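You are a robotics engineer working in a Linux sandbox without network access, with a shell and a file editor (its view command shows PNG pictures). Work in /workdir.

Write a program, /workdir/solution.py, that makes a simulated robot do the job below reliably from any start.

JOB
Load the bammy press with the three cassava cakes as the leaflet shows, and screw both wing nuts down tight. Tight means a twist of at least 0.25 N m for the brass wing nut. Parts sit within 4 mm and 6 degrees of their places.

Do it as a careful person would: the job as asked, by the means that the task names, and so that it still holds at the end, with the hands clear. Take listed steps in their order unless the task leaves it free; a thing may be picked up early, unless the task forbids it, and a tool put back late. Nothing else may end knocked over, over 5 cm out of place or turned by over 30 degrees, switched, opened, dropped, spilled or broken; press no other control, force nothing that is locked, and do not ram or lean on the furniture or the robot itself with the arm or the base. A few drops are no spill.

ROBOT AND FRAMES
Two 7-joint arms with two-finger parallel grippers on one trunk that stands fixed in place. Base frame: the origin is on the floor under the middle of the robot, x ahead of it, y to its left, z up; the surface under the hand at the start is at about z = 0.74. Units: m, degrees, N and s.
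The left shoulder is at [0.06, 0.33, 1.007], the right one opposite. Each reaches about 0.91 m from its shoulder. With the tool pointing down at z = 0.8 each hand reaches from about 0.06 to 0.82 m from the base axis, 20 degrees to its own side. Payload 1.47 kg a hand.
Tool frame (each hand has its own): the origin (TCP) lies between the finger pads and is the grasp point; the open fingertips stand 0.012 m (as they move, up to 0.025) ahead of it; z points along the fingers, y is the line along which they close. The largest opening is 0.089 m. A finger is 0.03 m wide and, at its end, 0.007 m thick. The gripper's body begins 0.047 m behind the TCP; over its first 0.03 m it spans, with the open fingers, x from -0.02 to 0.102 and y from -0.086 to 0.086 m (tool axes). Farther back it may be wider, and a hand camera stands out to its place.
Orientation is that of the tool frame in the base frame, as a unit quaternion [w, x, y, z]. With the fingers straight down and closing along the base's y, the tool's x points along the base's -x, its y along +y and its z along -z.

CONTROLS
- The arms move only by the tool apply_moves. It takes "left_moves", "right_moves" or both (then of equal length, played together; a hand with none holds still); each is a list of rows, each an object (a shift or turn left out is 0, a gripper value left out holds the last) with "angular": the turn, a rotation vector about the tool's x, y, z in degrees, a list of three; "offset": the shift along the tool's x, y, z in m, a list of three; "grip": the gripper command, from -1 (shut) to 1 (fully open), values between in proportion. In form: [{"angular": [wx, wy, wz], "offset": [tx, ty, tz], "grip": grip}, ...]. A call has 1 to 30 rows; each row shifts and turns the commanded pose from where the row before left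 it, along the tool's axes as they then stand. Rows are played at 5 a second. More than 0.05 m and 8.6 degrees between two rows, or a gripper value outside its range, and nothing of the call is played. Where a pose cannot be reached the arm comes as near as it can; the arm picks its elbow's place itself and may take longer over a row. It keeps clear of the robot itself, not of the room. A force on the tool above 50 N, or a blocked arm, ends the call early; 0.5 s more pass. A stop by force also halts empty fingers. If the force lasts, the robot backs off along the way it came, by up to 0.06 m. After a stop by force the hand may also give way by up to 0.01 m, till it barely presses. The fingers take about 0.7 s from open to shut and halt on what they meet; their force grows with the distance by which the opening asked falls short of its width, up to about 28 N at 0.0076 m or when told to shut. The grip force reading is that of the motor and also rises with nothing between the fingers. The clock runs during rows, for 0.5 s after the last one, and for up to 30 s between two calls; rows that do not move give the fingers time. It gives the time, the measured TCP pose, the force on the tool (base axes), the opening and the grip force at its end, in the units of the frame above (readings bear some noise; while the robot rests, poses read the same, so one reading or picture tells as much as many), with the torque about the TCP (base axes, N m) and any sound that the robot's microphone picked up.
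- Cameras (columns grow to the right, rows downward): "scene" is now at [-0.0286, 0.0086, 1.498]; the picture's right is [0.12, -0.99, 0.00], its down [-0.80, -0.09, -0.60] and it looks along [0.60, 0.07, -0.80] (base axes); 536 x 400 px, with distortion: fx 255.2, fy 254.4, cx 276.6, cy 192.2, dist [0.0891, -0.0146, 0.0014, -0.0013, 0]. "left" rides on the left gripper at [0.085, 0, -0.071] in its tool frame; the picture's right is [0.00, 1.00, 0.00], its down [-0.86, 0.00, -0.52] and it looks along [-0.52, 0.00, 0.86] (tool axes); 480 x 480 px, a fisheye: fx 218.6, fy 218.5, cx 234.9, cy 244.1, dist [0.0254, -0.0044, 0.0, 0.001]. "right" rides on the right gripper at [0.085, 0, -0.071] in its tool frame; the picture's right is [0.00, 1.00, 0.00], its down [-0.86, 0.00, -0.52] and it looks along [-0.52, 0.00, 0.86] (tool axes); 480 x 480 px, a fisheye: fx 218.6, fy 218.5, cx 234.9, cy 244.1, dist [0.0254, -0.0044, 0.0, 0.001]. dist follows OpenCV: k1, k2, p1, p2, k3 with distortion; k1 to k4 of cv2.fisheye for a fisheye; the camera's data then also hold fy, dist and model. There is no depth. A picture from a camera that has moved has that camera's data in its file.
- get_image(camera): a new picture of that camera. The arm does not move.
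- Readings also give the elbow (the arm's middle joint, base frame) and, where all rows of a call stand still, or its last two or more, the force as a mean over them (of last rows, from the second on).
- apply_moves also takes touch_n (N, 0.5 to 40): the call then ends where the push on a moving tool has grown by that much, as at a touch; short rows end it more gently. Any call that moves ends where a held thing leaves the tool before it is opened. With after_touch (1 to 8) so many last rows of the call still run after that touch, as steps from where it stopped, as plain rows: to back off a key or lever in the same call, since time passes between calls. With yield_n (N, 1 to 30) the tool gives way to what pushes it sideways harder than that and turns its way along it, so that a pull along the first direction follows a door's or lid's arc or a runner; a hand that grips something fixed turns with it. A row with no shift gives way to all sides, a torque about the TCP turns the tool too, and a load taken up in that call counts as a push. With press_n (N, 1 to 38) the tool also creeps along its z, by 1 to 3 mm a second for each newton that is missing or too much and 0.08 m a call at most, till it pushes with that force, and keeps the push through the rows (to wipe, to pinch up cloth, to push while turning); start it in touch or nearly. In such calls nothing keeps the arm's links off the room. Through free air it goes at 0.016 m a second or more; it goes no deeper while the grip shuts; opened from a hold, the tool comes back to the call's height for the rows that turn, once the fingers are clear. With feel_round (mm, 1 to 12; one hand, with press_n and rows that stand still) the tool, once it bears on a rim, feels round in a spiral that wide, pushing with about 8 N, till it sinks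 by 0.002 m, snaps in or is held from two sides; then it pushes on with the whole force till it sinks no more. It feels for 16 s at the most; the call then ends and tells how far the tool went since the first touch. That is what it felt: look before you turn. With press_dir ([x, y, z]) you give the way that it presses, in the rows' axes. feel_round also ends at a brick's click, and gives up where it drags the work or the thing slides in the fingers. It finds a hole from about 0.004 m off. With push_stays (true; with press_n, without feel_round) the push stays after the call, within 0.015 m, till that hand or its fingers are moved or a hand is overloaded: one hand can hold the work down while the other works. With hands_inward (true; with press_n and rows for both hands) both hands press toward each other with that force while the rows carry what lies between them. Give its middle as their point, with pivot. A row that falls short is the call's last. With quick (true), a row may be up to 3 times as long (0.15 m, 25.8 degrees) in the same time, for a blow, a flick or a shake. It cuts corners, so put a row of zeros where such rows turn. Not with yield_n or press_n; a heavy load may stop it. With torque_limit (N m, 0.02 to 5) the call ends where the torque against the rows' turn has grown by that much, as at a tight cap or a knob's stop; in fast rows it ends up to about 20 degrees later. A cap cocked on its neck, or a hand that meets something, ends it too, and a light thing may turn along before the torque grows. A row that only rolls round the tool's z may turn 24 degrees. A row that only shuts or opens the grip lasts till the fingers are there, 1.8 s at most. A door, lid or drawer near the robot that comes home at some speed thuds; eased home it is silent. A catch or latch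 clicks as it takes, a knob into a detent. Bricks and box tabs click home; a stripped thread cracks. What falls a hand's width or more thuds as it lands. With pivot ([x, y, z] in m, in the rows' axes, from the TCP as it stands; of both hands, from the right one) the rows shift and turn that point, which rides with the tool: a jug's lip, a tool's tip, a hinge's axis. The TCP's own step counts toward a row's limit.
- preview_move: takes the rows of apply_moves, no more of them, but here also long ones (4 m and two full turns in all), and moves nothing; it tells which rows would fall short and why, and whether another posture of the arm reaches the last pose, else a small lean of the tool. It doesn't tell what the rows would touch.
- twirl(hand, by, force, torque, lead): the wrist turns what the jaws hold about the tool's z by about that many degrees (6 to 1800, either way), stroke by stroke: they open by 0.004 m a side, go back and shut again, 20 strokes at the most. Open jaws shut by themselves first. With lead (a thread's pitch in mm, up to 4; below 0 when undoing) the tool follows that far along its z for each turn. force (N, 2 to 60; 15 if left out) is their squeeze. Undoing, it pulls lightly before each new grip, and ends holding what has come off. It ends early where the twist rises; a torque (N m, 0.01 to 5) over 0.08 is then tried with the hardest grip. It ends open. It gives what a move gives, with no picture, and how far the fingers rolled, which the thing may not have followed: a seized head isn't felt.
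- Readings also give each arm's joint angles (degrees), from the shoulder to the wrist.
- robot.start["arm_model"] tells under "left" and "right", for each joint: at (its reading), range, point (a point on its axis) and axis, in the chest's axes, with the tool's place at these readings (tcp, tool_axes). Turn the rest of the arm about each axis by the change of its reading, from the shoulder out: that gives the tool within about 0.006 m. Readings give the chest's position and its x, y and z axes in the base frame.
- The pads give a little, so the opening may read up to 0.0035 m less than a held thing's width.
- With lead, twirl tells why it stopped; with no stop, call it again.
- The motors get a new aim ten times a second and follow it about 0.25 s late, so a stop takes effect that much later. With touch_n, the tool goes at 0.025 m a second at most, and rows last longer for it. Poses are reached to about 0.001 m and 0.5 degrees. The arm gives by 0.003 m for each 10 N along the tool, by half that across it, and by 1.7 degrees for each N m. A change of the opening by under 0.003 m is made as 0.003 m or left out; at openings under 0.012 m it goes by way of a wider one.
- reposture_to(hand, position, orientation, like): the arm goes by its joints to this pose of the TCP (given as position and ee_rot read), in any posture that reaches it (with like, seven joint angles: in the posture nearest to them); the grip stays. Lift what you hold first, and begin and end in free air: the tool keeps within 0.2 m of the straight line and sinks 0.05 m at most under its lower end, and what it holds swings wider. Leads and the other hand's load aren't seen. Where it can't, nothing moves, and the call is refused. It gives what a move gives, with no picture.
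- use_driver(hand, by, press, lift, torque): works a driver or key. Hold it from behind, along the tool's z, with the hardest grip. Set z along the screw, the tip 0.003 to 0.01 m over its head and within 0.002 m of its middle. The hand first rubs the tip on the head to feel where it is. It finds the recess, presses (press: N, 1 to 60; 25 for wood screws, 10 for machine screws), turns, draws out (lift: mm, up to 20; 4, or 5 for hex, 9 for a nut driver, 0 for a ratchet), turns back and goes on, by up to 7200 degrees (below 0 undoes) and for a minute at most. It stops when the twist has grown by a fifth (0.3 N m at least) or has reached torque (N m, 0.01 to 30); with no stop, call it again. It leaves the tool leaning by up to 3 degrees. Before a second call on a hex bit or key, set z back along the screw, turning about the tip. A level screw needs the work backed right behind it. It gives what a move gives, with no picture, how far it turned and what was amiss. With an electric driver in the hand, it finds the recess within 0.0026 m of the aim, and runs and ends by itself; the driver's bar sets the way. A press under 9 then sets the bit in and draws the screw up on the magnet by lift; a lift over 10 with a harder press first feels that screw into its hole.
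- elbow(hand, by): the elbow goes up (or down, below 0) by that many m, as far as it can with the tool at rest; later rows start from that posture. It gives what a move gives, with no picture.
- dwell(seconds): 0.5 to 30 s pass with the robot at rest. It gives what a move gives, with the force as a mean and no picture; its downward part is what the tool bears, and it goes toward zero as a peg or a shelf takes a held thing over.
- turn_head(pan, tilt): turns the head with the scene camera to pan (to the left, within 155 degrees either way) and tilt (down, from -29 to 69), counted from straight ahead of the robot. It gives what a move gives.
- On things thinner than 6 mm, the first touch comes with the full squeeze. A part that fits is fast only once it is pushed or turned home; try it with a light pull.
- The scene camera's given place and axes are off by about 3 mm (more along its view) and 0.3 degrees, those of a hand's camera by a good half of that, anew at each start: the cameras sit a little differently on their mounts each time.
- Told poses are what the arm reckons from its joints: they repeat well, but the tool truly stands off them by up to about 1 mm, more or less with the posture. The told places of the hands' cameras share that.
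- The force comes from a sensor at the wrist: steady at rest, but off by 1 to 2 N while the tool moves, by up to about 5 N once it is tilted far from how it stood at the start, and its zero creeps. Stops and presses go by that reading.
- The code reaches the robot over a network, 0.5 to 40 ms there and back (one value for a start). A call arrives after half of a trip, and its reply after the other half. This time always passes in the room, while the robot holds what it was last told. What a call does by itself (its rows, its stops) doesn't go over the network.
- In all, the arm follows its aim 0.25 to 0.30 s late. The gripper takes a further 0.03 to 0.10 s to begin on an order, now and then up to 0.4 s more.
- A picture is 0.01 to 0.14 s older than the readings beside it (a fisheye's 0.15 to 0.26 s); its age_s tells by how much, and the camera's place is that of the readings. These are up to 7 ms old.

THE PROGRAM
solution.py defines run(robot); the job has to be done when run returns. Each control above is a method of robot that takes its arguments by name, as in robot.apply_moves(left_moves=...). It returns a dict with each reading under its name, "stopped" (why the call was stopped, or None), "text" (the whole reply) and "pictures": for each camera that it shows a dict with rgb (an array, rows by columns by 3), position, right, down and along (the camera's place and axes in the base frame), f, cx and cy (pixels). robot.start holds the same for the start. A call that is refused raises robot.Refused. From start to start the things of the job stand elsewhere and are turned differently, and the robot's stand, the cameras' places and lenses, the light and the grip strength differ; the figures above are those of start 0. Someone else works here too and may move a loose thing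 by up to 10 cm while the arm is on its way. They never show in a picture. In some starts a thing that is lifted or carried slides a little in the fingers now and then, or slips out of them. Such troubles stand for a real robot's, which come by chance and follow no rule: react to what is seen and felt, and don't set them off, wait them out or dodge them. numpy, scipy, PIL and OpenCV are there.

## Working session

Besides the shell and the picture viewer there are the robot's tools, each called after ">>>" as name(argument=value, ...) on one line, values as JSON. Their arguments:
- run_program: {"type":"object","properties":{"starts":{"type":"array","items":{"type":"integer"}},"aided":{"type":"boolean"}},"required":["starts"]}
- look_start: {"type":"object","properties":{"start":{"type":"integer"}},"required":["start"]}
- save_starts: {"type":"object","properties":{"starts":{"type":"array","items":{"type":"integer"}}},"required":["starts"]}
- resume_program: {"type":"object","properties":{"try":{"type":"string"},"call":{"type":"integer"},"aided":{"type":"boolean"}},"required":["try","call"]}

Start 0 reads:
t: 0.0
left_position: [0.3682, 0.1332, 1.1209]
left_ee_rot: [0.001, 0.0, 1.0, 0.0]
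left_contact_force: [0.0, 0.0, 0.0]
left_ft_torque: [0.0, 0.0, 0.0]
left_gripper_width: 0.0887
left_grasp_force: 0.2
left_joint angles: [47.7, -21.4, -11.7, 112.4, -4.3, 88.6, -143.2]
left_elbow: [0.0281, 0.3811, 1.2991]
right_position: [0.3691, -0.1311, 1.085]
right_ee_rot: [0.0, 0.0, 1.0, 0.0]
right_contact_force: [0.0, 0.0, 0.0]
right_ft_torque: [0.0, 0.0, 0.0]
right_gripper_width: 0.0887
right_grasp_force: 0.0
right_joint angles: [56.8, -22.9, -19.1, 118.7, -7.4, 83.2, -140.0]
right_elbow: [0.0369, -0.3969, 1.296]
chest position: [0.0001, 0.0001, 1.007]
chest axes: [[1.0, 0.0, 0.0], [0.0, 1.0, 0.0], [0.0, 0.0, 1.0]]
head pan, tilt: [6.7, 53.2]
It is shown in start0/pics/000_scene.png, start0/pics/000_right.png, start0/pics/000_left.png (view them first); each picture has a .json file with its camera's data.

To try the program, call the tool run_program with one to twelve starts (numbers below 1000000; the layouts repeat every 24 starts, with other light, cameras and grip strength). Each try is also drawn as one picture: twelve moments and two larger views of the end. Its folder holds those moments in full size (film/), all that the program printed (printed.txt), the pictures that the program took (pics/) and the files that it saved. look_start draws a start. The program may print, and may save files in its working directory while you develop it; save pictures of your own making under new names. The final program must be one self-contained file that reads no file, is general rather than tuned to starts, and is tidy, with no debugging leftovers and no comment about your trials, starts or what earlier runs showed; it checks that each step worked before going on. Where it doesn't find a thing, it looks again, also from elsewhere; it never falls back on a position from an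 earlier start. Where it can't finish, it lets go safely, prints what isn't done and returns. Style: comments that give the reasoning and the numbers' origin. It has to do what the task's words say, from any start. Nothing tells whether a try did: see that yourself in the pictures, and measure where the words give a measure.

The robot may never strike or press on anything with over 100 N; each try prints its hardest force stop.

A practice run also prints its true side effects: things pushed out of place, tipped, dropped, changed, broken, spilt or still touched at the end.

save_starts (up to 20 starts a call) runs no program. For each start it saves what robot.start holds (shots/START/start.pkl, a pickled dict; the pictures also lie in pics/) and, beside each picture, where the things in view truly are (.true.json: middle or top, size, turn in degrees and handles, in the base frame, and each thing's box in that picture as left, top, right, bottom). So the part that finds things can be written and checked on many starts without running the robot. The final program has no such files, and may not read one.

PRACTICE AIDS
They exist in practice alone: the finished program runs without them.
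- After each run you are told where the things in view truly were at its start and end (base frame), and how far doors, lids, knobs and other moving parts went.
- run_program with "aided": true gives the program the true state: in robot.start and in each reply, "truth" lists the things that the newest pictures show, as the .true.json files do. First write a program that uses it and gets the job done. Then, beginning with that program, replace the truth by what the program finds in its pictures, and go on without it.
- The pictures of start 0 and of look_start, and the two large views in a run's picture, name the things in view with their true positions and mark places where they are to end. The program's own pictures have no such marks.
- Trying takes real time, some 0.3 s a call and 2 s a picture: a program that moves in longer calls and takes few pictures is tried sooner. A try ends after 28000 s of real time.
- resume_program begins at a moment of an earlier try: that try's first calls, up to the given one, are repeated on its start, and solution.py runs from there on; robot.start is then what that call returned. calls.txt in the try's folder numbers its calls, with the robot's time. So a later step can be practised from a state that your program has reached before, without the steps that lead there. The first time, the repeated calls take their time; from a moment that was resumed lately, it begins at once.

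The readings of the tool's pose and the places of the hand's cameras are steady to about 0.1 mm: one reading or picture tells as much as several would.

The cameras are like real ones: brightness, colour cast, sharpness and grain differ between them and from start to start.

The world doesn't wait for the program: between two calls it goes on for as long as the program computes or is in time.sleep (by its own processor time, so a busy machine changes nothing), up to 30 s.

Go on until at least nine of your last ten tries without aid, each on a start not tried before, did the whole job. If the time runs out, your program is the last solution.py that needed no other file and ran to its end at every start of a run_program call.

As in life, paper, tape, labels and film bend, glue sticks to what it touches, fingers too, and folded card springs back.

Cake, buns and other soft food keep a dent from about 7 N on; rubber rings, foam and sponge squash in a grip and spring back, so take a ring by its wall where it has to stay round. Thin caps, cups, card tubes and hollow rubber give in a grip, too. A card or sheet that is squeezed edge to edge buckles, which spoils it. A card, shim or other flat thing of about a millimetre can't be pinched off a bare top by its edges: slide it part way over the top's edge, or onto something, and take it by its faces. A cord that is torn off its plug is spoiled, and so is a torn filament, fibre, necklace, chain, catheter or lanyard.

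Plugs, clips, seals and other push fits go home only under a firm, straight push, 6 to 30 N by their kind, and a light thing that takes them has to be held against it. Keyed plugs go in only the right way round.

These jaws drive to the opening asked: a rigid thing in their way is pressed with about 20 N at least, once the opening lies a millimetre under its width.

```bash
cd /workdir; ls -laR . | head -50; cat start0/pics/*.json; nproc; free -g; python3 -c "import cv2, scipy, numpy, sys; print(cv2.__version__, scipy.__version__, numpy.__version__, sys.version)"
```

```text
.:
total 16
drwxr-xr-x  4 agent agent 4096 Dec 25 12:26 .
drwxr-xr-x 22 root  root  4096 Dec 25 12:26 ..
drwxr-xr-x  2 agent agent 4096 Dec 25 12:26 pics
drwxr-xr-x  3 agent agent 4096 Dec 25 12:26 start0

./pics:
total 8
drwxr-xr-x 2 agent agent 4096 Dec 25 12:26 .
drwxr-xr-x 4 agent agent 4096 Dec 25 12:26 ..

./start0:
total 12
drwxr-xr-x 3 agent agent 4096 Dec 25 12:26 .
drwxr-xr-x 4 agent agent 4096 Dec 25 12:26 ..
drwxr-xr-x 2 agent agent 4096 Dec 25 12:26 pics

./start0/pics:
total 940
drwxr-xr-x 2 agent agent   4096 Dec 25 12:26 .
drwxr-xr-x 3 agent agent   4096 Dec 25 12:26 ..
-rw-r--r-- 1 agent agent    268 Jan  1  1970 000_left.json
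-rw-r--r-- 1 agent agent 333712 Jan  1  1970 000_left.png
-rw-r--r-- 1 agent agent    269 Jan  1  1970 000_right.json
-rw-r--r-- 1 agent agent 306352 Jan  1  1970 000_right.png
-rw-r--r-- 1 agent agent    275 Jan  1  1970 000_scene.json
-rw-r--r-- 1 agent agent 297690 Jan  1  1970 000_scene.png
{"position": [0.2828, 0.1327, 1.1907], "right": [0.0012, 1.0, -0.0004], "down": [0.8551, -0.0008, 0.5184], "along": [0.5184, -0.001, -0.8551], "f": 218.6, "cx": 234.9, "cy": 244.1, "fy": 218.5, "dist": [0.0254, -0.0044, 0.0, 0.001], "model": "fisheye", "age_s": 0.193}{"position": [0.2837, -0.1305, 1.1558], "right": [0.0008, 1.0, 0.0004], "down": [0.8558, -0.0009, 0.5173], "along": [0.5173, -0.0001, -0.8558], "f": 218.6, "cx": 234.9, "cy": 244.1, "fy": 218.5, "dist": [0.0254, -0.0044, 0.0, 0.001], "model": "fisheye", "age_s": 0.208}{"position": [-0.0286, 0.0086, 1.498], "right": [0.116, -0.9932, 0.0], "down": [-0.795, -0.0929, -0.5995], "along": [0.5954, 0.0696, -0.8004], "f": 255.2, "cx": 276.6, "cy": 192.2, "fy": 254.4, "dist": [0.0891, -0.0146, 0.0014, -0.0013, 0], "model": "radial", "age_s": 0.037}2
               total        used        free      shared  buff/cache   available
Mem:               3           0           3           0           0           3
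Swap:              0           0           0
4.12.0 1.16.1 2.3.5 3.13.15 (main, Aug  5 2026, 12:25:43) [GCC 15.3.0]
```

View /workdir/start0/pics/000_scene.png

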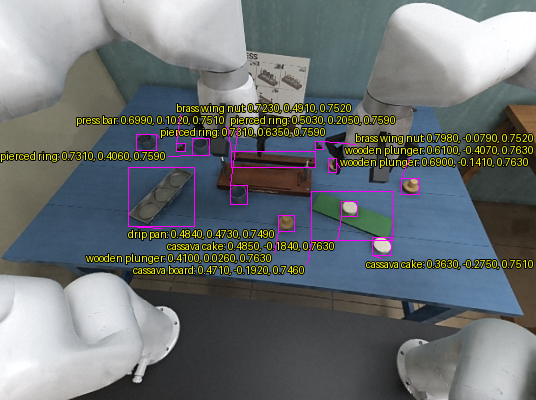

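View /workdir/start0/pics/000_left.png

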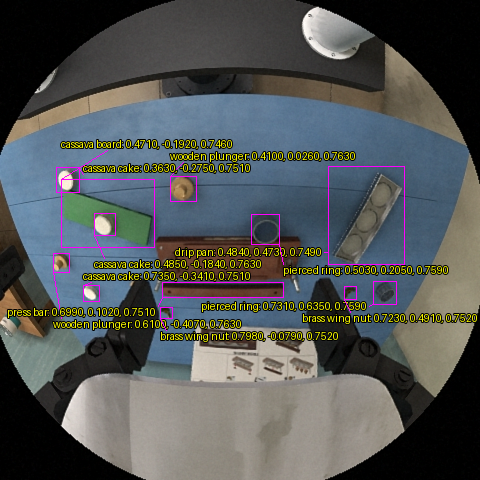

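View /workdir/start0/pics/000_right.png

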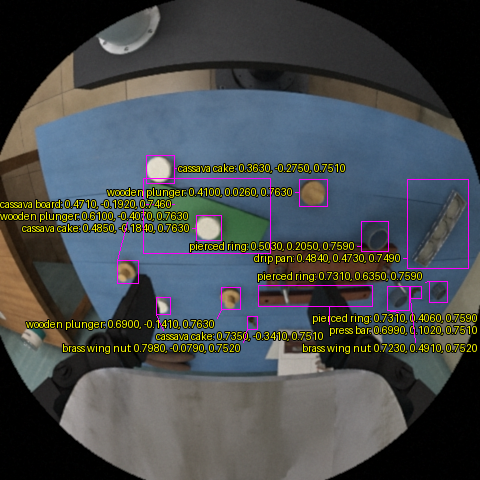

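>>> save_starts(starts=[0,1,2,3,4,5,6,7,8,9,10,11])

```text
shots/0: start.pkl, pics/000_scene.true.json, pics/000_right.true.json, pics/000_left.true.json
shots/1: start.pkl, pics/000_scene.true.json, pics/000_right.true.json, pics/000_left.true.json
shots/2: start.pkl, pics/000_scene.true.json, pics/000_right.true.json, pics/000_left.true.json
shots/3: start.pkl, pics/000_scene.true.json, pics/000_right.true.json, pics/000_left.true.json
shots/4: start.pkl, pics/000_scene.true.json, pics/000_right.true.json, pics/000_left.true.json
shots/5: start.pkl, pics/000_scene.true.json, pics/000_right.true.json, pics/000_left.true.json
shots/6: start.pkl, pics/000_scene.true.json, pics/000_right.true.json, pics/000_left.true.json
shots/7: start.pkl, pics/000_scene.true.json, pics/000_right.true.json, pics/000_left.true.json
shots/8: start.pkl, pics/000_scene.true.json, pics/000_right.true.json, pics/000_left.true.json
shots/9: start.pkl, pics/000_scene.true.json, pics/000_right.true.json, pics/000_left.true.json
shots/10: start.pkl, pics/000_scene.true.json, pics/000_right.true.json, pics/000_left.true.json
shots/11: start.pkl, pics/000_scene.true.json, pics/000_right.true.json, pics/000_left.true.json
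```

>>> look_start(start=1)

```text
t: 0.0
left_position: [0.3835, 0.0779, 1.0686]
left_ee_rot: [0.0, 0.0, 1.0, 0.0]
left_contact_force: [0.0, 0.0, 0.0]
left_ft_torque: [0.0, 0.0, 0.0]
left_gripper_width: 0.0887
left_grasp_force: 0.0
left_joint angles: [46.9, -13.5, -7.8, 114.3, -1.9, 79.1, -140.4]
left_elbow: [0.053, 0.348, 1.3041]
right_position: [0.3961, -0.2391, 1.0407]
right_ee_rot: [-0.001, 0.003, 1.0, 0.001]
right_contact_force: [0.0, 0.0, 0.0]
right_ft_torque: [0.0, 0.0, 0.0]
right_gripper_width: 0.0887
right_grasp_force: 0.1
right_joint angles: [75.6, -40.0, -44.7, 127.7, -26.9, 83.9, -138.2]
right_elbow: [0.056, -0.4941, 1.2551]
chest position: [0.0001, -0.0, 1.0071]
chest axes: [[1.0, -0.0002, 0.0], [0.0002, 1.0, 0.0], [0.0, 0.0, 1.0]]
head pan, tilt: [1.1, 53.6]
pictures: runs/002_start1/pics/000_scene.png, runs/002_start1/pics/000_right.png, runs/002_start1/pics/000_left.png
```

```bash
cd /workdir; ls shots/0 shots/0/pics; cat shots/0/pics/000_scene.true.json; echo; cat shots/0/pics/000_left.true.json; python3 -c "
import pickle
s=pickle.load(open('shots/0/start.pkl','rb'))
for k,v in s.items():
    if k=='pictures':
        for c,p in v.items(): print(c,{a:(b if a!='rgb' else b.shape) for a,b in p.items()})
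    else: print(k,repr(v))
"
```

```text
shots/0:
pics
start.pkl

shots/0/pics:
000_left.json
000_left.png
000_left.true.json
000_right.json
000_right.png
000_right.true.json
000_scene.json
000_scene.png
000_scene.true.json
{"time_s": 0.0, "things": [{"name": "drip pan", "centre": [0.484, 0.473, 0.749], "size": [0.24, 0.082, 0.018], "yaw": -19.0, "tilt": 0, "foot_top_z": [0.74, 0.758], "box": [128, 167, 194, 226]}, {"name": "pierced ring", "centre": [0.731, 0.635, 0.759], "size": [0.059, 0.059, 0.038], "yaw": 31.0, "tilt": 0, "foot_top_z": [0.74, 0.778], "box": [136, 134, 156, 150]}, {"name": "cassava cake", "centre": [0.485, -0.184, 0.763], "size": [0.05, 0.05, 0.022], "yaw": -124.0, "tilt": 0, "foot_top_z": [0.752, 0.774], "box": [341, 201, 357, 216]}, {"name": "wooden plunger", "centre": [0.41, 0.026, 0.763], "size": [0.051, 0.051, 0.046], "yaw": 43.0, "tilt": 0, "foot_top_z": [0.74, 0.786], "box": [278, 215, 294, 231]}, {"name": "pierced ring", "centre": [0.731, 0.406, 0.759], "size": [0.059, 0.059, 0.038], "yaw": -16.0, "tilt": 0, "foot_top_z": [0.74, 0.778], "box": [192, 138, 209, 155]}, {"name": "cassava cake", "centre": [0.363, -0.275, 0.751], "size": [0.05, 0.05, 0.022], "yaw": -43.0, "tilt": 0, "foot_top_z": [0.74, 0.762], "box": [372, 237, 391, 255]}, {"name": "wooden plunger", "centre": [0.69, -0.141, 0.763], "size": [0.051, 0.051, 0.046], "yaw": 129.0, "tilt": 0, "foot_top_z": [0.74, 0.786], "box": [328, 158, 336, 172]}, {"name": "pierced ring", "centre": [0.503, 0.205, 0.759], "size": [0.059, 0.059, 0.038], "yaw": 124.0, "tilt": 0, "foot_top_z": [0.74, 0.778], "box": [230, 185, 247, 204]}, {"name": "cassava cake", "centre": [0.735, -0.341, 0.751], "size": [0.05, 0.05, 0.022], "yaw": 23.0, "tilt": 0, "foot_top_z": [0.74, 0.762]}, {"name": "wooden plunger",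 "centre": [0.61, -0.407, 0.763], "size": [0.051, 0.051, 0.046], "yaw": -11.0, "tilt": 0, "foot_top_z": [0.74, 0.786], "box": [401, 178, 419, 194]}, {"name": "press bar", "centre": [0.699, 0.102, 0.751], "size": [0.336, 0.034, 0.022], "yaw": -90.0, "tilt": 0, "foot_top_z": [0.74, 0.762], "box": [231, 151, 315, 167]}, {"name": "brass wing nut", "centre": [0.723, 0.491, 0.752], "size": [0.046, 0.022, 0.024], "yaw": -34.0, "tilt": 0, "foot_top_z": [0.74, 0.764], "box": [176, 143, 185, 151]}, {"name": "brass wing nut", "centre": [0.798, -0.079, 0.752], "size": [0.046, 0.022, 0.024], "yaw": -146.0, "tilt": 0, "foot_top_z": [0.74, 0.764], "box": [315, 141, 323, 149]}, {"name": "cassava board", "centre": [0.471, -0.192, 0.746], "size": [0.26, 0.085, 0.012], "yaw": -111.0, "tilt": 0, "foot_top_z": [0.74, 0.752], "box": [311, 191, 393, 240]}]}
{"time_s": 0.0, "things": [{"name": "drip pan", "centre": [0.484, 0.473, 0.749], "size": [0.24, 0.082, 0.018], "yaw": -19.0, "tilt": 0, "foot_top_z": [0.74, 0.758], "box": [328, 166, 404, 264]}, {"name": "pierced ring", "centre": [0.731, 0.635, 0.759], "size": [0.059, 0.059, 0.038], "yaw": 31.0, "tilt": 0, "foot_top_z": [0.74, 0.778], "box": [373, 281, 396, 304]}, {"name": "cassava cake", "centre": [0.485, -0.184, 0.763], "size": [0.05, 0.05, 0.022], "yaw": -124.0, "tilt": 0, "foot_top_z": [0.752, 0.774], "box": [94, 213, 115, 235]}, {"name": "wooden plunger", "centre": [0.41, 0.026, 0.763], "size": [0.051, 0.051, 0.046], "yaw": 43.0, "tilt": 0, "foot_top_z": [0.74, 0.786], "box": [170, 176, 196, 201]}, {"name": "pierced ring", "centre": [0.731, 0.406, 0.759], "size": [0.059, 0.059, 0.038], "yaw": -16.0, "tilt": 0, "foot_top_z": [0.74, 0.778]}, {"name": "cassava cake", "centre": [0.363, -0.275, 0.751], "size": [0.05, 0.05, 0.022], "yaw": -43.0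, "tilt": 0, "foot_top_z": [0.74, 0.762], "box": [56, 167, 79, 192]}, {"name": "wooden plunger", "centre": [0.69, -0.141, 0.763], "size": [0.051, 0.051, 0.046], "yaw": 129.0, "tilt": 0, "foot_top_z": [0.74, 0.786]}, {"name": "pierced ring", "centre": [0.503, 0.205, 0.759], "size": [0.059, 0.059, 0.038], "yaw": 124.0, "tilt": 0, "foot_top_z": [0.74, 0.778], "box": [251, 214, 279, 244]}, {"name": "cassava cake", "centre": [0.735, -0.341, 0.751], "size": [0.05, 0.05, 0.022], "yaw": 23.0, "tilt": 0, "foot_top_z": [0.74, 0.762], "box": [83, 285, 99, 301]}, {"name": "wooden plunger", "centre": [0.61, -0.407, 0.763], "size": [0.051, 0.051, 0.046], "yaw": -11.0, "tilt": 0, "foot_top_z": [0.74, 0.786], "box": [53, 253, 69, 272]}, {"name": "press bar", "centre": [0.699, 0.102, 0.751], "size": [0.336, 0.034, 0.022], "yaw": -90.0, "tilt": 0, "foot_top_z": [0.74, 0.762], "box": [162, 282, 283, 297]}, {"name": "brass wing nut", "centre": [0.723, 0.491, 0.752], "size": [0.046, 0.022, 0.024], "yaw": -34.0, "tilt": 0, "foot_top_z": [0.74, 0.764], "box": [344, 286, 356, 299]}, {"name": "brass wing nut", "centre": [0.798, -0.079, 0.752], "size": [0.046, 0.022, 0.024], "yaw": -146.0, "tilt": 0, "foot_top_z": [0.74, 0.764], "box": [160, 307, 172, 318]}, {"name": "cassava board", "centre": [0.471, -0.192, 0.746], "size": [0.26, 0.085, 0.012], "yaw": -111.0, "tilt": 0, "foot_top_z": [0.74, 0.752], "box": [61, 179, 154, 247]}]}stopped None
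text 't: 0.0\nleft_position: [0.3682, 0.1332, 1.1209]\nleft_ee_rot: [0.001, 0.0, 1.0, 0.0]\nleft_contact_force: [0.0, 0.0, 0.0]\nleft_ft_torque: [0.0, 0.0, 0.0]\nleft_gripper_width: 0.0887\nleft_grasp_force: 0.2\nleft_joint angles: [47.7, -21.4, -11.7, 112.4, -4.3, 88.6, -143.2]\nleft_elbow: [0.0281, 0.3811, 1.2991]\nright_position: [0.3691, -0.1311, 1.085]\nright_ee_rot: [0.0, 0.0, 1.0, 0.0]\nright_contact_force: [0.0, 0.0, 0.0]\nright_ft_torque: [0.0, 0.0, 0.0]\nright_gripper_width: 0.0887\nright_grasp_force: 0.0\nright_joint angles: [56.8, -22.9, -19.1, 118.7, -7.4, 83.2, -140.0]\nright_elbow: [0.0369, -0.3969, 1.296]\nchest position: [0.0001, 0.0001, 1.007]\nchest axes: [[1.0, 0.0, 0.0], [0.0, 1.0, 0.0], [0.0, 0.0, 1.0]]\nhead pan, tilt: [6.7, 53.2]'
t 0.0
left_position [0.3682, 0.1332, 1.1209]
left_ee_rot [0.001, 0.0, 1.0, 0.0]
left_contact_force [0.0, 0.0, 0.0]
left_ft_torque [0.0, 0.0, 0.0]
left_gripper_width 0.0887
left_grasp_force 0.2
left_joint angles [47.7, -21.4, -11.7, 112.4, -4.3, 88.6, -143.2]
left_elbow [0.0281, 0.3811, 1.2991]
right_position [0.3691, -0.1311, 1.085]
right_ee_rot [0.0, 0.0, 1.0, 0.0]
right_contact_force [0.0, 0.0, 0.0]
right_ft_torque [0.0, 0.0, 0.0]
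right_gripper_width 0.0887
right_grasp_force 0.0
right_joint angles [56.8, -22.9, -19.1, 118.7, -7.4, 83.2, -140.0]
right_elbow [0.0369, -0.3969, 1.296]
chest position [0.0001, 0.0001, 1.007]
chest axes [[1.0, 0.0, 0.0], [0.0, 1.0, 0.0], [0.0, 0.0, 1.0]]
head pan, tilt [6.7, 53.2]
scene {'position': array([-0.0286,  0.0086,  1.498 ]), 'right': array([ 0.116 , -0.9932,  0.    ]), 'down': array([-0.795 , -0.0929, -0.5995]), 'along': array([ 0.5954,  0.0696, -0.8004]), 'f': 255.2, 'cx': 276.6, 'cy': 192.2, 'fy': 254.4, 'dist': array([ 0.0891, -0.0146,  0.0014, -0.0013,  0.    ]), 'model': 'radial', 'age_s': 0.037, 'rgb': (400, 536, 3)}
right {'position': array([ 0.2837, -0.1305,  1.1558]), 'right': array([8.e-04, 1.e+00, 4.e-04]), 'down': array([ 0.8558, -0.0009,  0.5173]), 'along': array([ 5.173e-01, -1.000e-04, -8.558e-01]), 'f': 218.6, 'cx': 234.9, 'cy': 244.1, 'fy': 218.5, 'dist': array([ 0.0254, -0.0044,  0.    ,  0.001 ]), 'model': 'fisheye', 'age_s': 0.208, 'rgb': (480, 480, 3)}
left {'position': array([0.2828, 0.1327, 1.1907]), 'right': array([ 1.2e-03,  1.0e+00, -4.0e-04]), 'down': array([ 8.551e-01, -8.000e-04,  5.184e-01]), 'along': array([ 0.5184, -0.001 , -0.8551]), 'f': 218.6, 'cx': 234.9, 'cy': 244.1, 'fy': 218.5, 'dist': array([ 0.0254, -0.0044,  0.    ,  0.001 ]), 'model': 'fisheye', 'age_s': 0.193, 'rgb': (480, 480, 3)}
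arm_model {'left': {'at': [47.65, -21.41, -11.69, 112.37, -4.28, 88.57, -143.2], 'range': [[-175.0, 175.0], [-116.0, 118.0], [-175.0, 175.0], [-3.0, 181.0], [-175.0, 175.0], [-95.0, 178.0], [-175.0, 175.0]], 'point': [[0.06, 0.33, 0.0], [0.06, 0.33, 0.0], [-0.012, 0.409, 0.2728], [0.0281, 0.3808, 0.2915], [0.307, 0.179, 0.3607], [0.307, 0.179, 0.3607], [0.3679, 0.1334, 0.2638]], 'axis': [[0.0, 0.0, -1.0], [0.7391, 0.6736, 0.0], [0.2459, -0.2698, -0.931], [0.5967, 0.7991, -0.074], [-0.8, 0.5996, 0.0238], [0.5998, 0.8002, 0.0007], [-0.0014, 0.0002, 1.0]], 'slides': [False, False, False, False, False, False, False], 'tcp': [0.3681, 0.1333, 0.114], 'tool_axes': [[-1.0, 0.0008, -0.0014], [0.0008, 1.0, -0.0002], [0.0014, -0.0002, -1.0]]}, 'right': {'at': [56.84, -22.93, -19.14, 118.67, -7.4, 83.16, -139.99], 'range': [[-175.0, 175.0], [-116.0, 118.0], [-175.0, 175.0], [-3.0, 181.0], [-175.0, 175.0], [-95.0, 178.0], [-175.0, 175.0]], 'point': [[0.06, -0.33, 0.0], [0.06, -0.33, 0.0], [-0.0024, -0.4256, 0.2698], [0.0369, -0.3968, 0.2892], [0.3109, -0.18, 0.3247], [0.3109, -0.18, 0.3247], [0.3691, -0.1311, 0.2278]], 'axis': [[0.0, 0.0, 1.0], [-0.8371, 0.547, 0.0], [-0.2131, -0.3262, 0.921], [-0.6256, 0.7696, 0.1278], [0.7607, 0.6381, -0.1189], [-0.6427, 0.7661, 0.0], [0.0001, 0.0, -1.0]], 'slides': [False, False, False, False, False, False, False], 'tcp': [0.3691, -0.1311, 0.078], 'tool_axes': [[-1.0, 0.0003, -0.0001], [0.0003, 1.0, 0.0001], [0.0001, 0.0, -1.0]]}}
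```

>>> save_starts(starts=[12,13,14,15,16,17,18,19,20,21,22,23])

```text
shots/12: start.pkl, pics/000_scene.true.json, pics/000_right.true.json, pics/000_left.true.json
shots/13: start.pkl, pics/000_scene.true.json, pics/000_right.true.json, pics/000_left.true.json
shots/14: start.pkl, pics/000_scene.true.json, pics/000_right.true.json, pics/000_left.true.json
shots/15: start.pkl, pics/000_scene.true.json, pics/000_right.true.json, pics/000_left.true.json
shots/16: start.pkl, pics/000_scene.true.json, pics/000_right.true.json, pics/000_left.true.json
shots/17: start.pkl, pics/000_scene.true.json, pics/000_right.true.json, pics/000_left.true.json
shots/18: start.pkl, pics/000_scene.true.json, pics/000_right.true.json, pics/000_left.true.json
shots/19: start.pkl, pics/000_scene.true.json, pics/000_right.true.json, pics/000_left.true.json
shots/20: start.pkl, pics/000_scene.true.json, pics/000_right.true.json, pics/000_left.true.json
shots/21: start.pkl, pics/000_scene.true.json, pics/000_right.true.json, pics/000_left.true.json
shots/22: start.pkl, pics/000_scene.true.json, pics/000_right.true.json, pics/000_left.true.json
shots/23: start.pkl, pics/000_scene.true.json, pics/000_right.true.json, pics/000_left.true.json
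```

View /workdir/runs/002_start1/pics/000_scene.png

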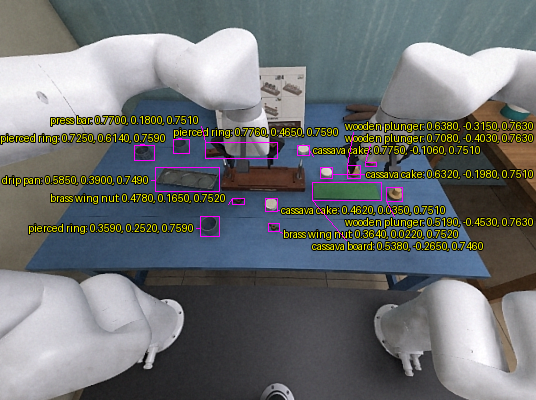

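```bash
cd /workdir; mkdir -p v; cat > t_layout.py <<'E'
import json,pickle,glob,numpy as np
for s in range(24):
    T={}
    for c in ['scene','left','right']:
        for t in json.load(open(f'shots/{s}/pics/000_{c}.true.json'))['things']:
            T[(t['name'],tuple(t['centre']))]=t
    st=pickle.load(open(f'shots/{s}/start.pkl','rb'))
    print('START',s,st['left_position'],st['right_position'],st['head pan, tilt'],st['chest position'])
    for k in sorted(T):
        t=T[k]; print('   ',t['name'],t['centre'],t['size'],t['yaw'],t['tilt'], {a:b for a,b in t.items() if a not in('name','centre','size','yaw','tilt','box','foot_top_z')} or '')
E
python3 t_layout.py | head -130
python3 -c "
import cv2,numpy as np
ims=[cv2.resize(cv2.imread(f'shots/{s}/pics/000_scene.png'),None,fx=1,fy=1) for s in range(12)]
cv2.imwrite('v/a.png',np.vstack([np.hstack(ims[i*3:i*3+3]) for i in range(4)]))
cv2.imwrite('v/b.png',cv2.resize(cv2.imread('shots/0/pics/000_left.png'),None,fx=3,fy=3,interpolation=cv2.INTER_CUBIC))
"
```

```text
START 0 [0.3682, 0.1332, 1.1209] [0.3691, -0.1311, 1.085] [6.7, 53.2] [0.0001, 0.0001, 1.007]
    brass wing nut [0.723, 0.491, 0.752] [0.046, 0.022, 0.024] -34.0 0 
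    brass wing nut [0.798, -0.079, 0.752] [0.046, 0.022, 0.024] -146.0 0 
    cassava board [0.471, -0.192, 0.746] [0.26, 0.085, 0.012] -111.0 0 
    cassava cake [0.363, -0.275, 0.751] [0.05, 0.05, 0.022] -43.0 0 
    cassava cake [0.485, -0.184, 0.763] [0.05, 0.05, 0.022] -124.0 0 
    cassava cake [0.735, -0.341, 0.751] [0.05, 0.05, 0.022] 23.0 0 
    drip pan [0.484, 0.473, 0.749] [0.24, 0.082, 0.018] -19.0 0 
    pierced ring [0.503, 0.205, 0.759] [0.059, 0.059, 0.038] 124.0 0 
    pierced ring [0.731, 0.406, 0.759] [0.059, 0.059, 0.038] -16.0 0 
    pierced ring [0.731, 0.635, 0.759] [0.059, 0.059, 0.038] 31.0 0 
    press bar [0.699, 0.102, 0.751] [0.336, 0.034, 0.022] -90.0 0 
    wooden plunger [0.41, 0.026, 0.763] [0.051, 0.051, 0.046] 43.0 0 
    wooden plunger [0.61, -0.407, 0.763] [0.051, 0.051, 0.046] -11.0 0 
    wooden plunger [0.69, -0.141, 0.763] [0.051, 0.051, 0.046] 129.0 0 
START 1 [0.3835, 0.0779, 1.0686] [0.3961, -0.2391, 1.0407] [1.1, 53.6] [0.0001, -0.0, 1.0071]
    brass wing nut [0.364, 0.022, 0.752] [0.046, 0.022, 0.024] 63.0 0 
    brass wing nut [0.478, 0.165, 0.752] [0.046, 0.022, 0.024] 105.0 0 
    cassava board [0.538, -0.265, 0.746] [0.26, 0.085, 0.012] -90.0 0 
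    cassava cake [0.462, 0.035, 0.751] [0.05, 0.05, 0.022] -8.0 0 
    cassava cake [0.632, -0.198, 0.751] [0.05, 0.05, 0.022] 47.0 0 
    cassava cake [0.775, -0.106, 0.751] [0.05, 0.05, 0.022] 117.0 0 
    drip pan [0.585, 0.39, 0.749] [0.24, 0.082, 0.018] 82.0 0 
    pierced ring [0.359, 0.252, 0.759] [0.059, 0.059, 0.038] 174.0 0 
    pierced ring [0.725, 0.614, 0.759] [0.059, 0.059, 0.038] -43.0 0 
    pierced ring [0.776, 0.465, 0.759] [0.059, 0.059, 0.038] 56.0 0 
    press bar [0.77, 0.18, 0.751] [0.336, 0.034, 0.022] -80.0 0 
    wooden plunger [0.519, -0.453, 0.763] [0.051, 0.051, 0.046] -17.0 0 
    wooden plunger [0.638, -0.315, 0.763] [0.051, 0.051, 0.046] -8.0 0 
    wooden plunger [0.708, -0.403, 0.763] [0.051, 0.051, 0.046] 81.0 0 
START 2 [0.3829, 0.0825, 1.1278] [0.4018, -0.3512, 1.0858] [-1.4, 50.3] [0.0001, 0.0, 1.007]
    brass wing nut [0.769, -0.317, 0.752] [0.046, 0.022, 0.024] -168.0 0 
    brass wing nut [0.783, 0.274, 0.752] [0.046, 0.022, 0.024] -150.0 0 
    cassava board [0.623, -0.31, 0.746] [0.26, 0.085, 0.012] -93.0 0 
    cassava cake [0.496, -0.429, 0.751] [0.05, 0.05, 0.022] -131.0 0 
    cassava cake [0.694, -0.187, 0.757] [0.05, 0.05, 0.022] 136.0 17 
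    cassava cake [0.761, -0.469, 0.751] [0.05, 0.05, 0.022] -51.0 0 
    drip pan [0.447, 0.215, 0.749] [0.24, 0.082, 0.018] 87.0 0 
    pierced ring [0.572, 0.257, 0.759] [0.059, 0.059, 0.038] -127.0 0 
    pierced ring [0.654, 0.481, 0.759] [0.059, 0.059, 0.038] -117.0 0 
    pierced ring [0.903, 0.302, 0.759] [0.059, 0.059, 0.038] 136.0 0 
    press bar [0.742, 0.043, 0.751] [0.336, 0.034, 0.022] 86.0 0 
    wooden plunger [0.444, -0.024, 0.763] [0.051, 0.051, 0.046] -60.0 0 
    wooden plunger [0.639, -0.535, 0.763] [0.051, 0.051, 0.046] -31.0 0 
    wooden plunger [0.91, -0.353, 0.763] [0.051, 0.051, 0.046] 42.0 0 
START 3 [0.3845, 0.0759, 1.0723] [0.387, -0.254, 1.053] [5.1, 50.8] [0.0001, -0.0, 1.007]
    brass wing nut [0.722, -0.221, 0.752] [0.046, 0.022, 0.024] 135.0 0 
    brass wing nut [0.768, 0.251, 0.752] [0.046, 0.022, 0.024] -13.0 0 
    cassava board [0.469, -0.331, 0.746] [0.26, 0.085, 0.012] -92.0 0 
    cassava cake [0.487, -0.245, 0.763] [0.05, 0.05, 0.022] -166.0 0 
    cassava cake [0.523, -0.424, 0.758] [0.05, 0.05, 0.022] -103.0 22 
    cassava cake [0.676, -0.39, 0.751] [0.05, 0.05, 0.022] -57.0 0 
    drip pan [0.599, 0.325, 0.749] [0.24, 0.082, 0.018] -160.0 0 
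    pierced ring [0.446, 0.147, 0.759] [0.059, 0.059, 0.038] 55.0 0 
    pierced ring [0.549, 0.523, 0.759] [0.059, 0.059, 0.038] -44.0 0 
    pierced ring [0.888, 0.346, 0.759] [0.059, 0.059, 0.038] 172.0 0 
    press bar [0.733, 0.02, 0.751] [0.336, 0.034, 0.022] 103.0 0 
    wooden plunger [0.467, 0.031, 0.763] [0.051, 0.051, 0.046] 112.0 0 
    wooden plunger [0.576, -0.28, 0.763] [0.051, 0.051, 0.046] -25.0 0 
    wooden plunger [0.763, -0.367, 0.763] [0.051, 0.051, 0.046] 45.0 0 
START 4 [0.3803, 0.2631, 1.1439] [0.3887, -0.0474, 1.0901] [8.9, 51.7] [-0.0001, 0.0003, 1.007]
    brass wing nut [0.341, 0.332, 0.752] [0.046, 0.022, 0.024] 170.0 0 
    brass wing nut [0.697, 0.165, 0.752] [0.046, 0.022, 0.024] -101.0 0 
    cassava board [0.538, -0.115, 0.746] [0.26, 0.085, 0.012] -90.0 0 
    cassava cake [0.45, -0.246, 0.751] [0.05, 0.05, 0.022] -79.0 0 
    cassava cake [0.496, 0.249, 0.751] [0.05, 0.05, 0.022] 28.0 0 
    cassava cake [0.667, -0.073, 0.751] [0.05, 0.05, 0.022] 133.0 0 
    drip pan [0.539, 0.564, 0.749] [0.24, 0.082, 0.018] -88.0 0 
    pierced ring [0.64, 0.522, 0.759] [0.059, 0.059, 0.038] -5.0 0 
    pierced ring [0.641, 0.674, 0.759] [0.059, 0.059, 0.038] 144.0 0 
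    pierced ring [0.739, 0.408, 0.759] [0.059, 0.059, 0.038] -150.0 0 
    press bar [0.822, 0.527, 0.751] [0.336, 0.034, 0.022] -90.0 0 
    wooden plunger [0.413, 0.189, 0.763] [0.051, 0.051, 0.046] 96.0 0 
    wooden plunger [0.651, -0.271, 0.763] [0.051, 0.051, 0.046] 100.0 0 
    wooden plunger [0.802, 0.006, 0.763] [0.051, 0.051, 0.046] -40.0 0 
START 5 [0.3502, 0.1758, 1.1337] [0.3792, -0.0974, 1.1229] [15.3, 54.6] [-0.0001, 0.0001, 1.0069]
    brass wing nut [0.469, 0.605, 0.752] [0.046, 0.022, 0.024] -123.0 0 
    brass wing nut [0.729, 0.043, 0.752] [0.046, 0.022, 0.024] 55.0 0 
    cassava board [0.46, -0.132, 0.746] [0.26, 0.085, 0.012] -85.0 0 
    cassava cake [0.398, -0.232, 0.751] [0.05, 0.05, 0.022] 64.0 0 
    cassava cake [0.543, -0.287, 0.751] [0.05, 0.05, 0.022] 24.0 0 
    cassava cake [0.638, 0.005, 0.751] [0.05, 0.05, 0.022] -144.0 0 
    drip pan [0.352, 0.256, 0.749] [0.24, 0.082, 0.018] 70.0 0 
    pierced ring [0.56, 0.449, 0.759] [0.059, 0.059, 0.038] 84.0 0 
    pierced ring [0.565, 0.582, 0.759] [0.059, 0.059, 0.038] 15.0 0 
    pierced ring [0.679, 0.492, 0.759] [0.059, 0.059, 0.038] 64.0 0 
    press bar [0.757, 0.271, 0.751] [0.336, 0.034, 0.022] -90.0 0 
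    wooden plunger [0.479, 0.228, 0.763] [0.051, 0.051, 0.046] -79.0 0 
    wooden plunger [0.728, -0.151, 0.763] [0.051, 0.051, 0.046] 67.0 0 
    wooden plunger [0.838, -0.128, 0.763] [0.051, 0.051, 0.046] 26.0 0 
START 6 [0.4148, 0.3344, 1.0553] [0.3855, -0.0695, 1.13] [16.7, 54.6] [0.0, -0.0001, 1.0071]
    brass wing nut [0.372, 0.27, 0.752] [0.046, 0.022, 0.024] -146.0 0 
    brass wing nut [0.428, 0.123, 0.752] [0.046, 0.022, 0.024] 91.0 0 
    cassava board [0.559, -0.152, 0.746] [0.26, 0.085, 0.012] -95.0 0 
    cassava cake [0.489, -0.287, 0.757] [0.05, 0.05, 0.022] 165.0 18 
    cassava cake [0.59, -0.23, 0.763] [0.05, 0.05, 0.022] -101.0 0 
    cassava cake [0.805, -0.072, 0.751] [0.05, 0.05, 0.022] 30.0 0 
    drip pan [0.377, 0.502, 0.749] [0.24, 0.082, 0.018] 160.0 0 
    pierced ring [0.714, 0.693, 0.759] [0.059, 0.059, 0.038] 168.0 0 
    pierced ring [0.756, 0.554, 0.759] [0.059, 0.059, 0.038] 37.0 0 
    pierced ring [0.796, 0.385, 0.759] [0.059, 0.059, 0.038] 92.0 0 
    press bar [0.71, 0.287, 0.751] [0.336, 0.034, 0.022] -88.0 0 
    wooden plunger [0.361, -0.012, 0.763] [0.051, 0.051, 0.046] 46.0 0 
    wooden plunger [0.685, -0.286, 0.763] [0.051, 0.051, 0.046] -140.0 0 
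    wooden plunger [0.705, 0.067, 0.763] [0.051, 0.051, 0.046] -113.0 0 
START 7 [0.38, 0.0961, 1.0646] [0.3416, -0.191, 1.1415] [2.1, 52.9] [0.0001, 0.0, 1.0069]
    brass wing nut [0.66, -0.145, 0.752] [0.046, 0.022, 0.024] 18.0 0 
    brass wing nut [0.701, 0.393, 0.752] [0.046, 0.022, 0.024] -134.0 0 
    cassava board [0.537, -0.218, 0.746] [0.26, 0.085, 0.012] -90.0 0 
    cassava cake [0.487, -0.004, 0.751] [0.05, 0.05, 0.022] -42.0 0 
    cassava cake [0.591, -0.233, 0.759] [0.05, 0.05, 0.022] -5.0 24 
    cassava cake [0.755, -0.322, 0.751] [0.05, 0.05, 0.022] 23.0 0 
    drip pan [0.378, 0.271, 0.749] [0.24, 0.082, 0.018] -92.0 0 
    pierced ring [0.559, 0.369, 0.759] [0.059, 0.059, 0.038] 58.0 0 
    pierced ring [0.723, 0.308, 0.759] [0.059, 0.059, 0.038] -141.0 0 
    pierced ring [0.81, 0.589, 0.759] [0.059, 0.059, 0.038] -153.0 0 
    press bar [0.71, 0.078, 0.751] [0.336, 0.034, 0.022] -81.0 0 
    wooden plunger [0.337, -0.14, 0.763] [0.051, 0.051, 0.046] -61.0 0 
    wooden plunger [0.659, -0.327, 0.763] [0.051, 0.051, 0.046] -66.0 0 
    wooden plunger [0.811, -0.083, 0.763] [0.051, 0.051, 0.046] 95.0 0 
START 8 [0.446, 0.1223, 1.0502] [0.4102, -0.2139, 1.0511] [7.8, 53.4] [0.0002, -0.0, 1.007]
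    brass wing nut [0.701, -0.144, 0.752] [0.046, 0.022, 0.024] 153.0 0 
    brass wing nut [0.703, 0.458, 0.752] [0.046, 0.022, 0.024] -46.0 0 
    cassava board [0.468, -0.257, 0.746] [0.26, 0.085, 0.012] -67.0 0 
    cassava cake [0.403, -0.192, 0.763] [0.05, 0.05, 0.022] -71.0 0 
    cassava cake [0.502, 0.013, 0.751] [0.05, 0.05, 0.022] -61.0 0 
    cassava cake [0.653, -0.426, 0.751] [0.05, 0.05, 0.022] 145.0 0 
    drip pan [0.38, 0.365, 0.749] [0.24, 0.082, 0.018] -81.0 0 
    pierced ring [0.53, 0.393, 0.759] [0.059, 0.059, 0.038] -75.0 0 
    pierced ring [0.647, 0.317, 0.759] [0.059, 0.059, 0.038] -158.0 0 Traceback (most recent call last):
  File "/workdir/t_layout.py", line 8, in <module>
    print('START',s,st['left_position'],st['right_position'],st['head pan, tilt'],st['chest position'])
    ~~~~~^^^^^^^^^^^^^^^^^^^^^^^^^^^^^^^^^^^^^^^^^^^^^^^^^^^^^^^^^^^^^^^^^^^^^^^^^^^^^^^^^^^^^^^^^^^^^^
BrokenPipeError: [Errno 32] Broken pipe
```

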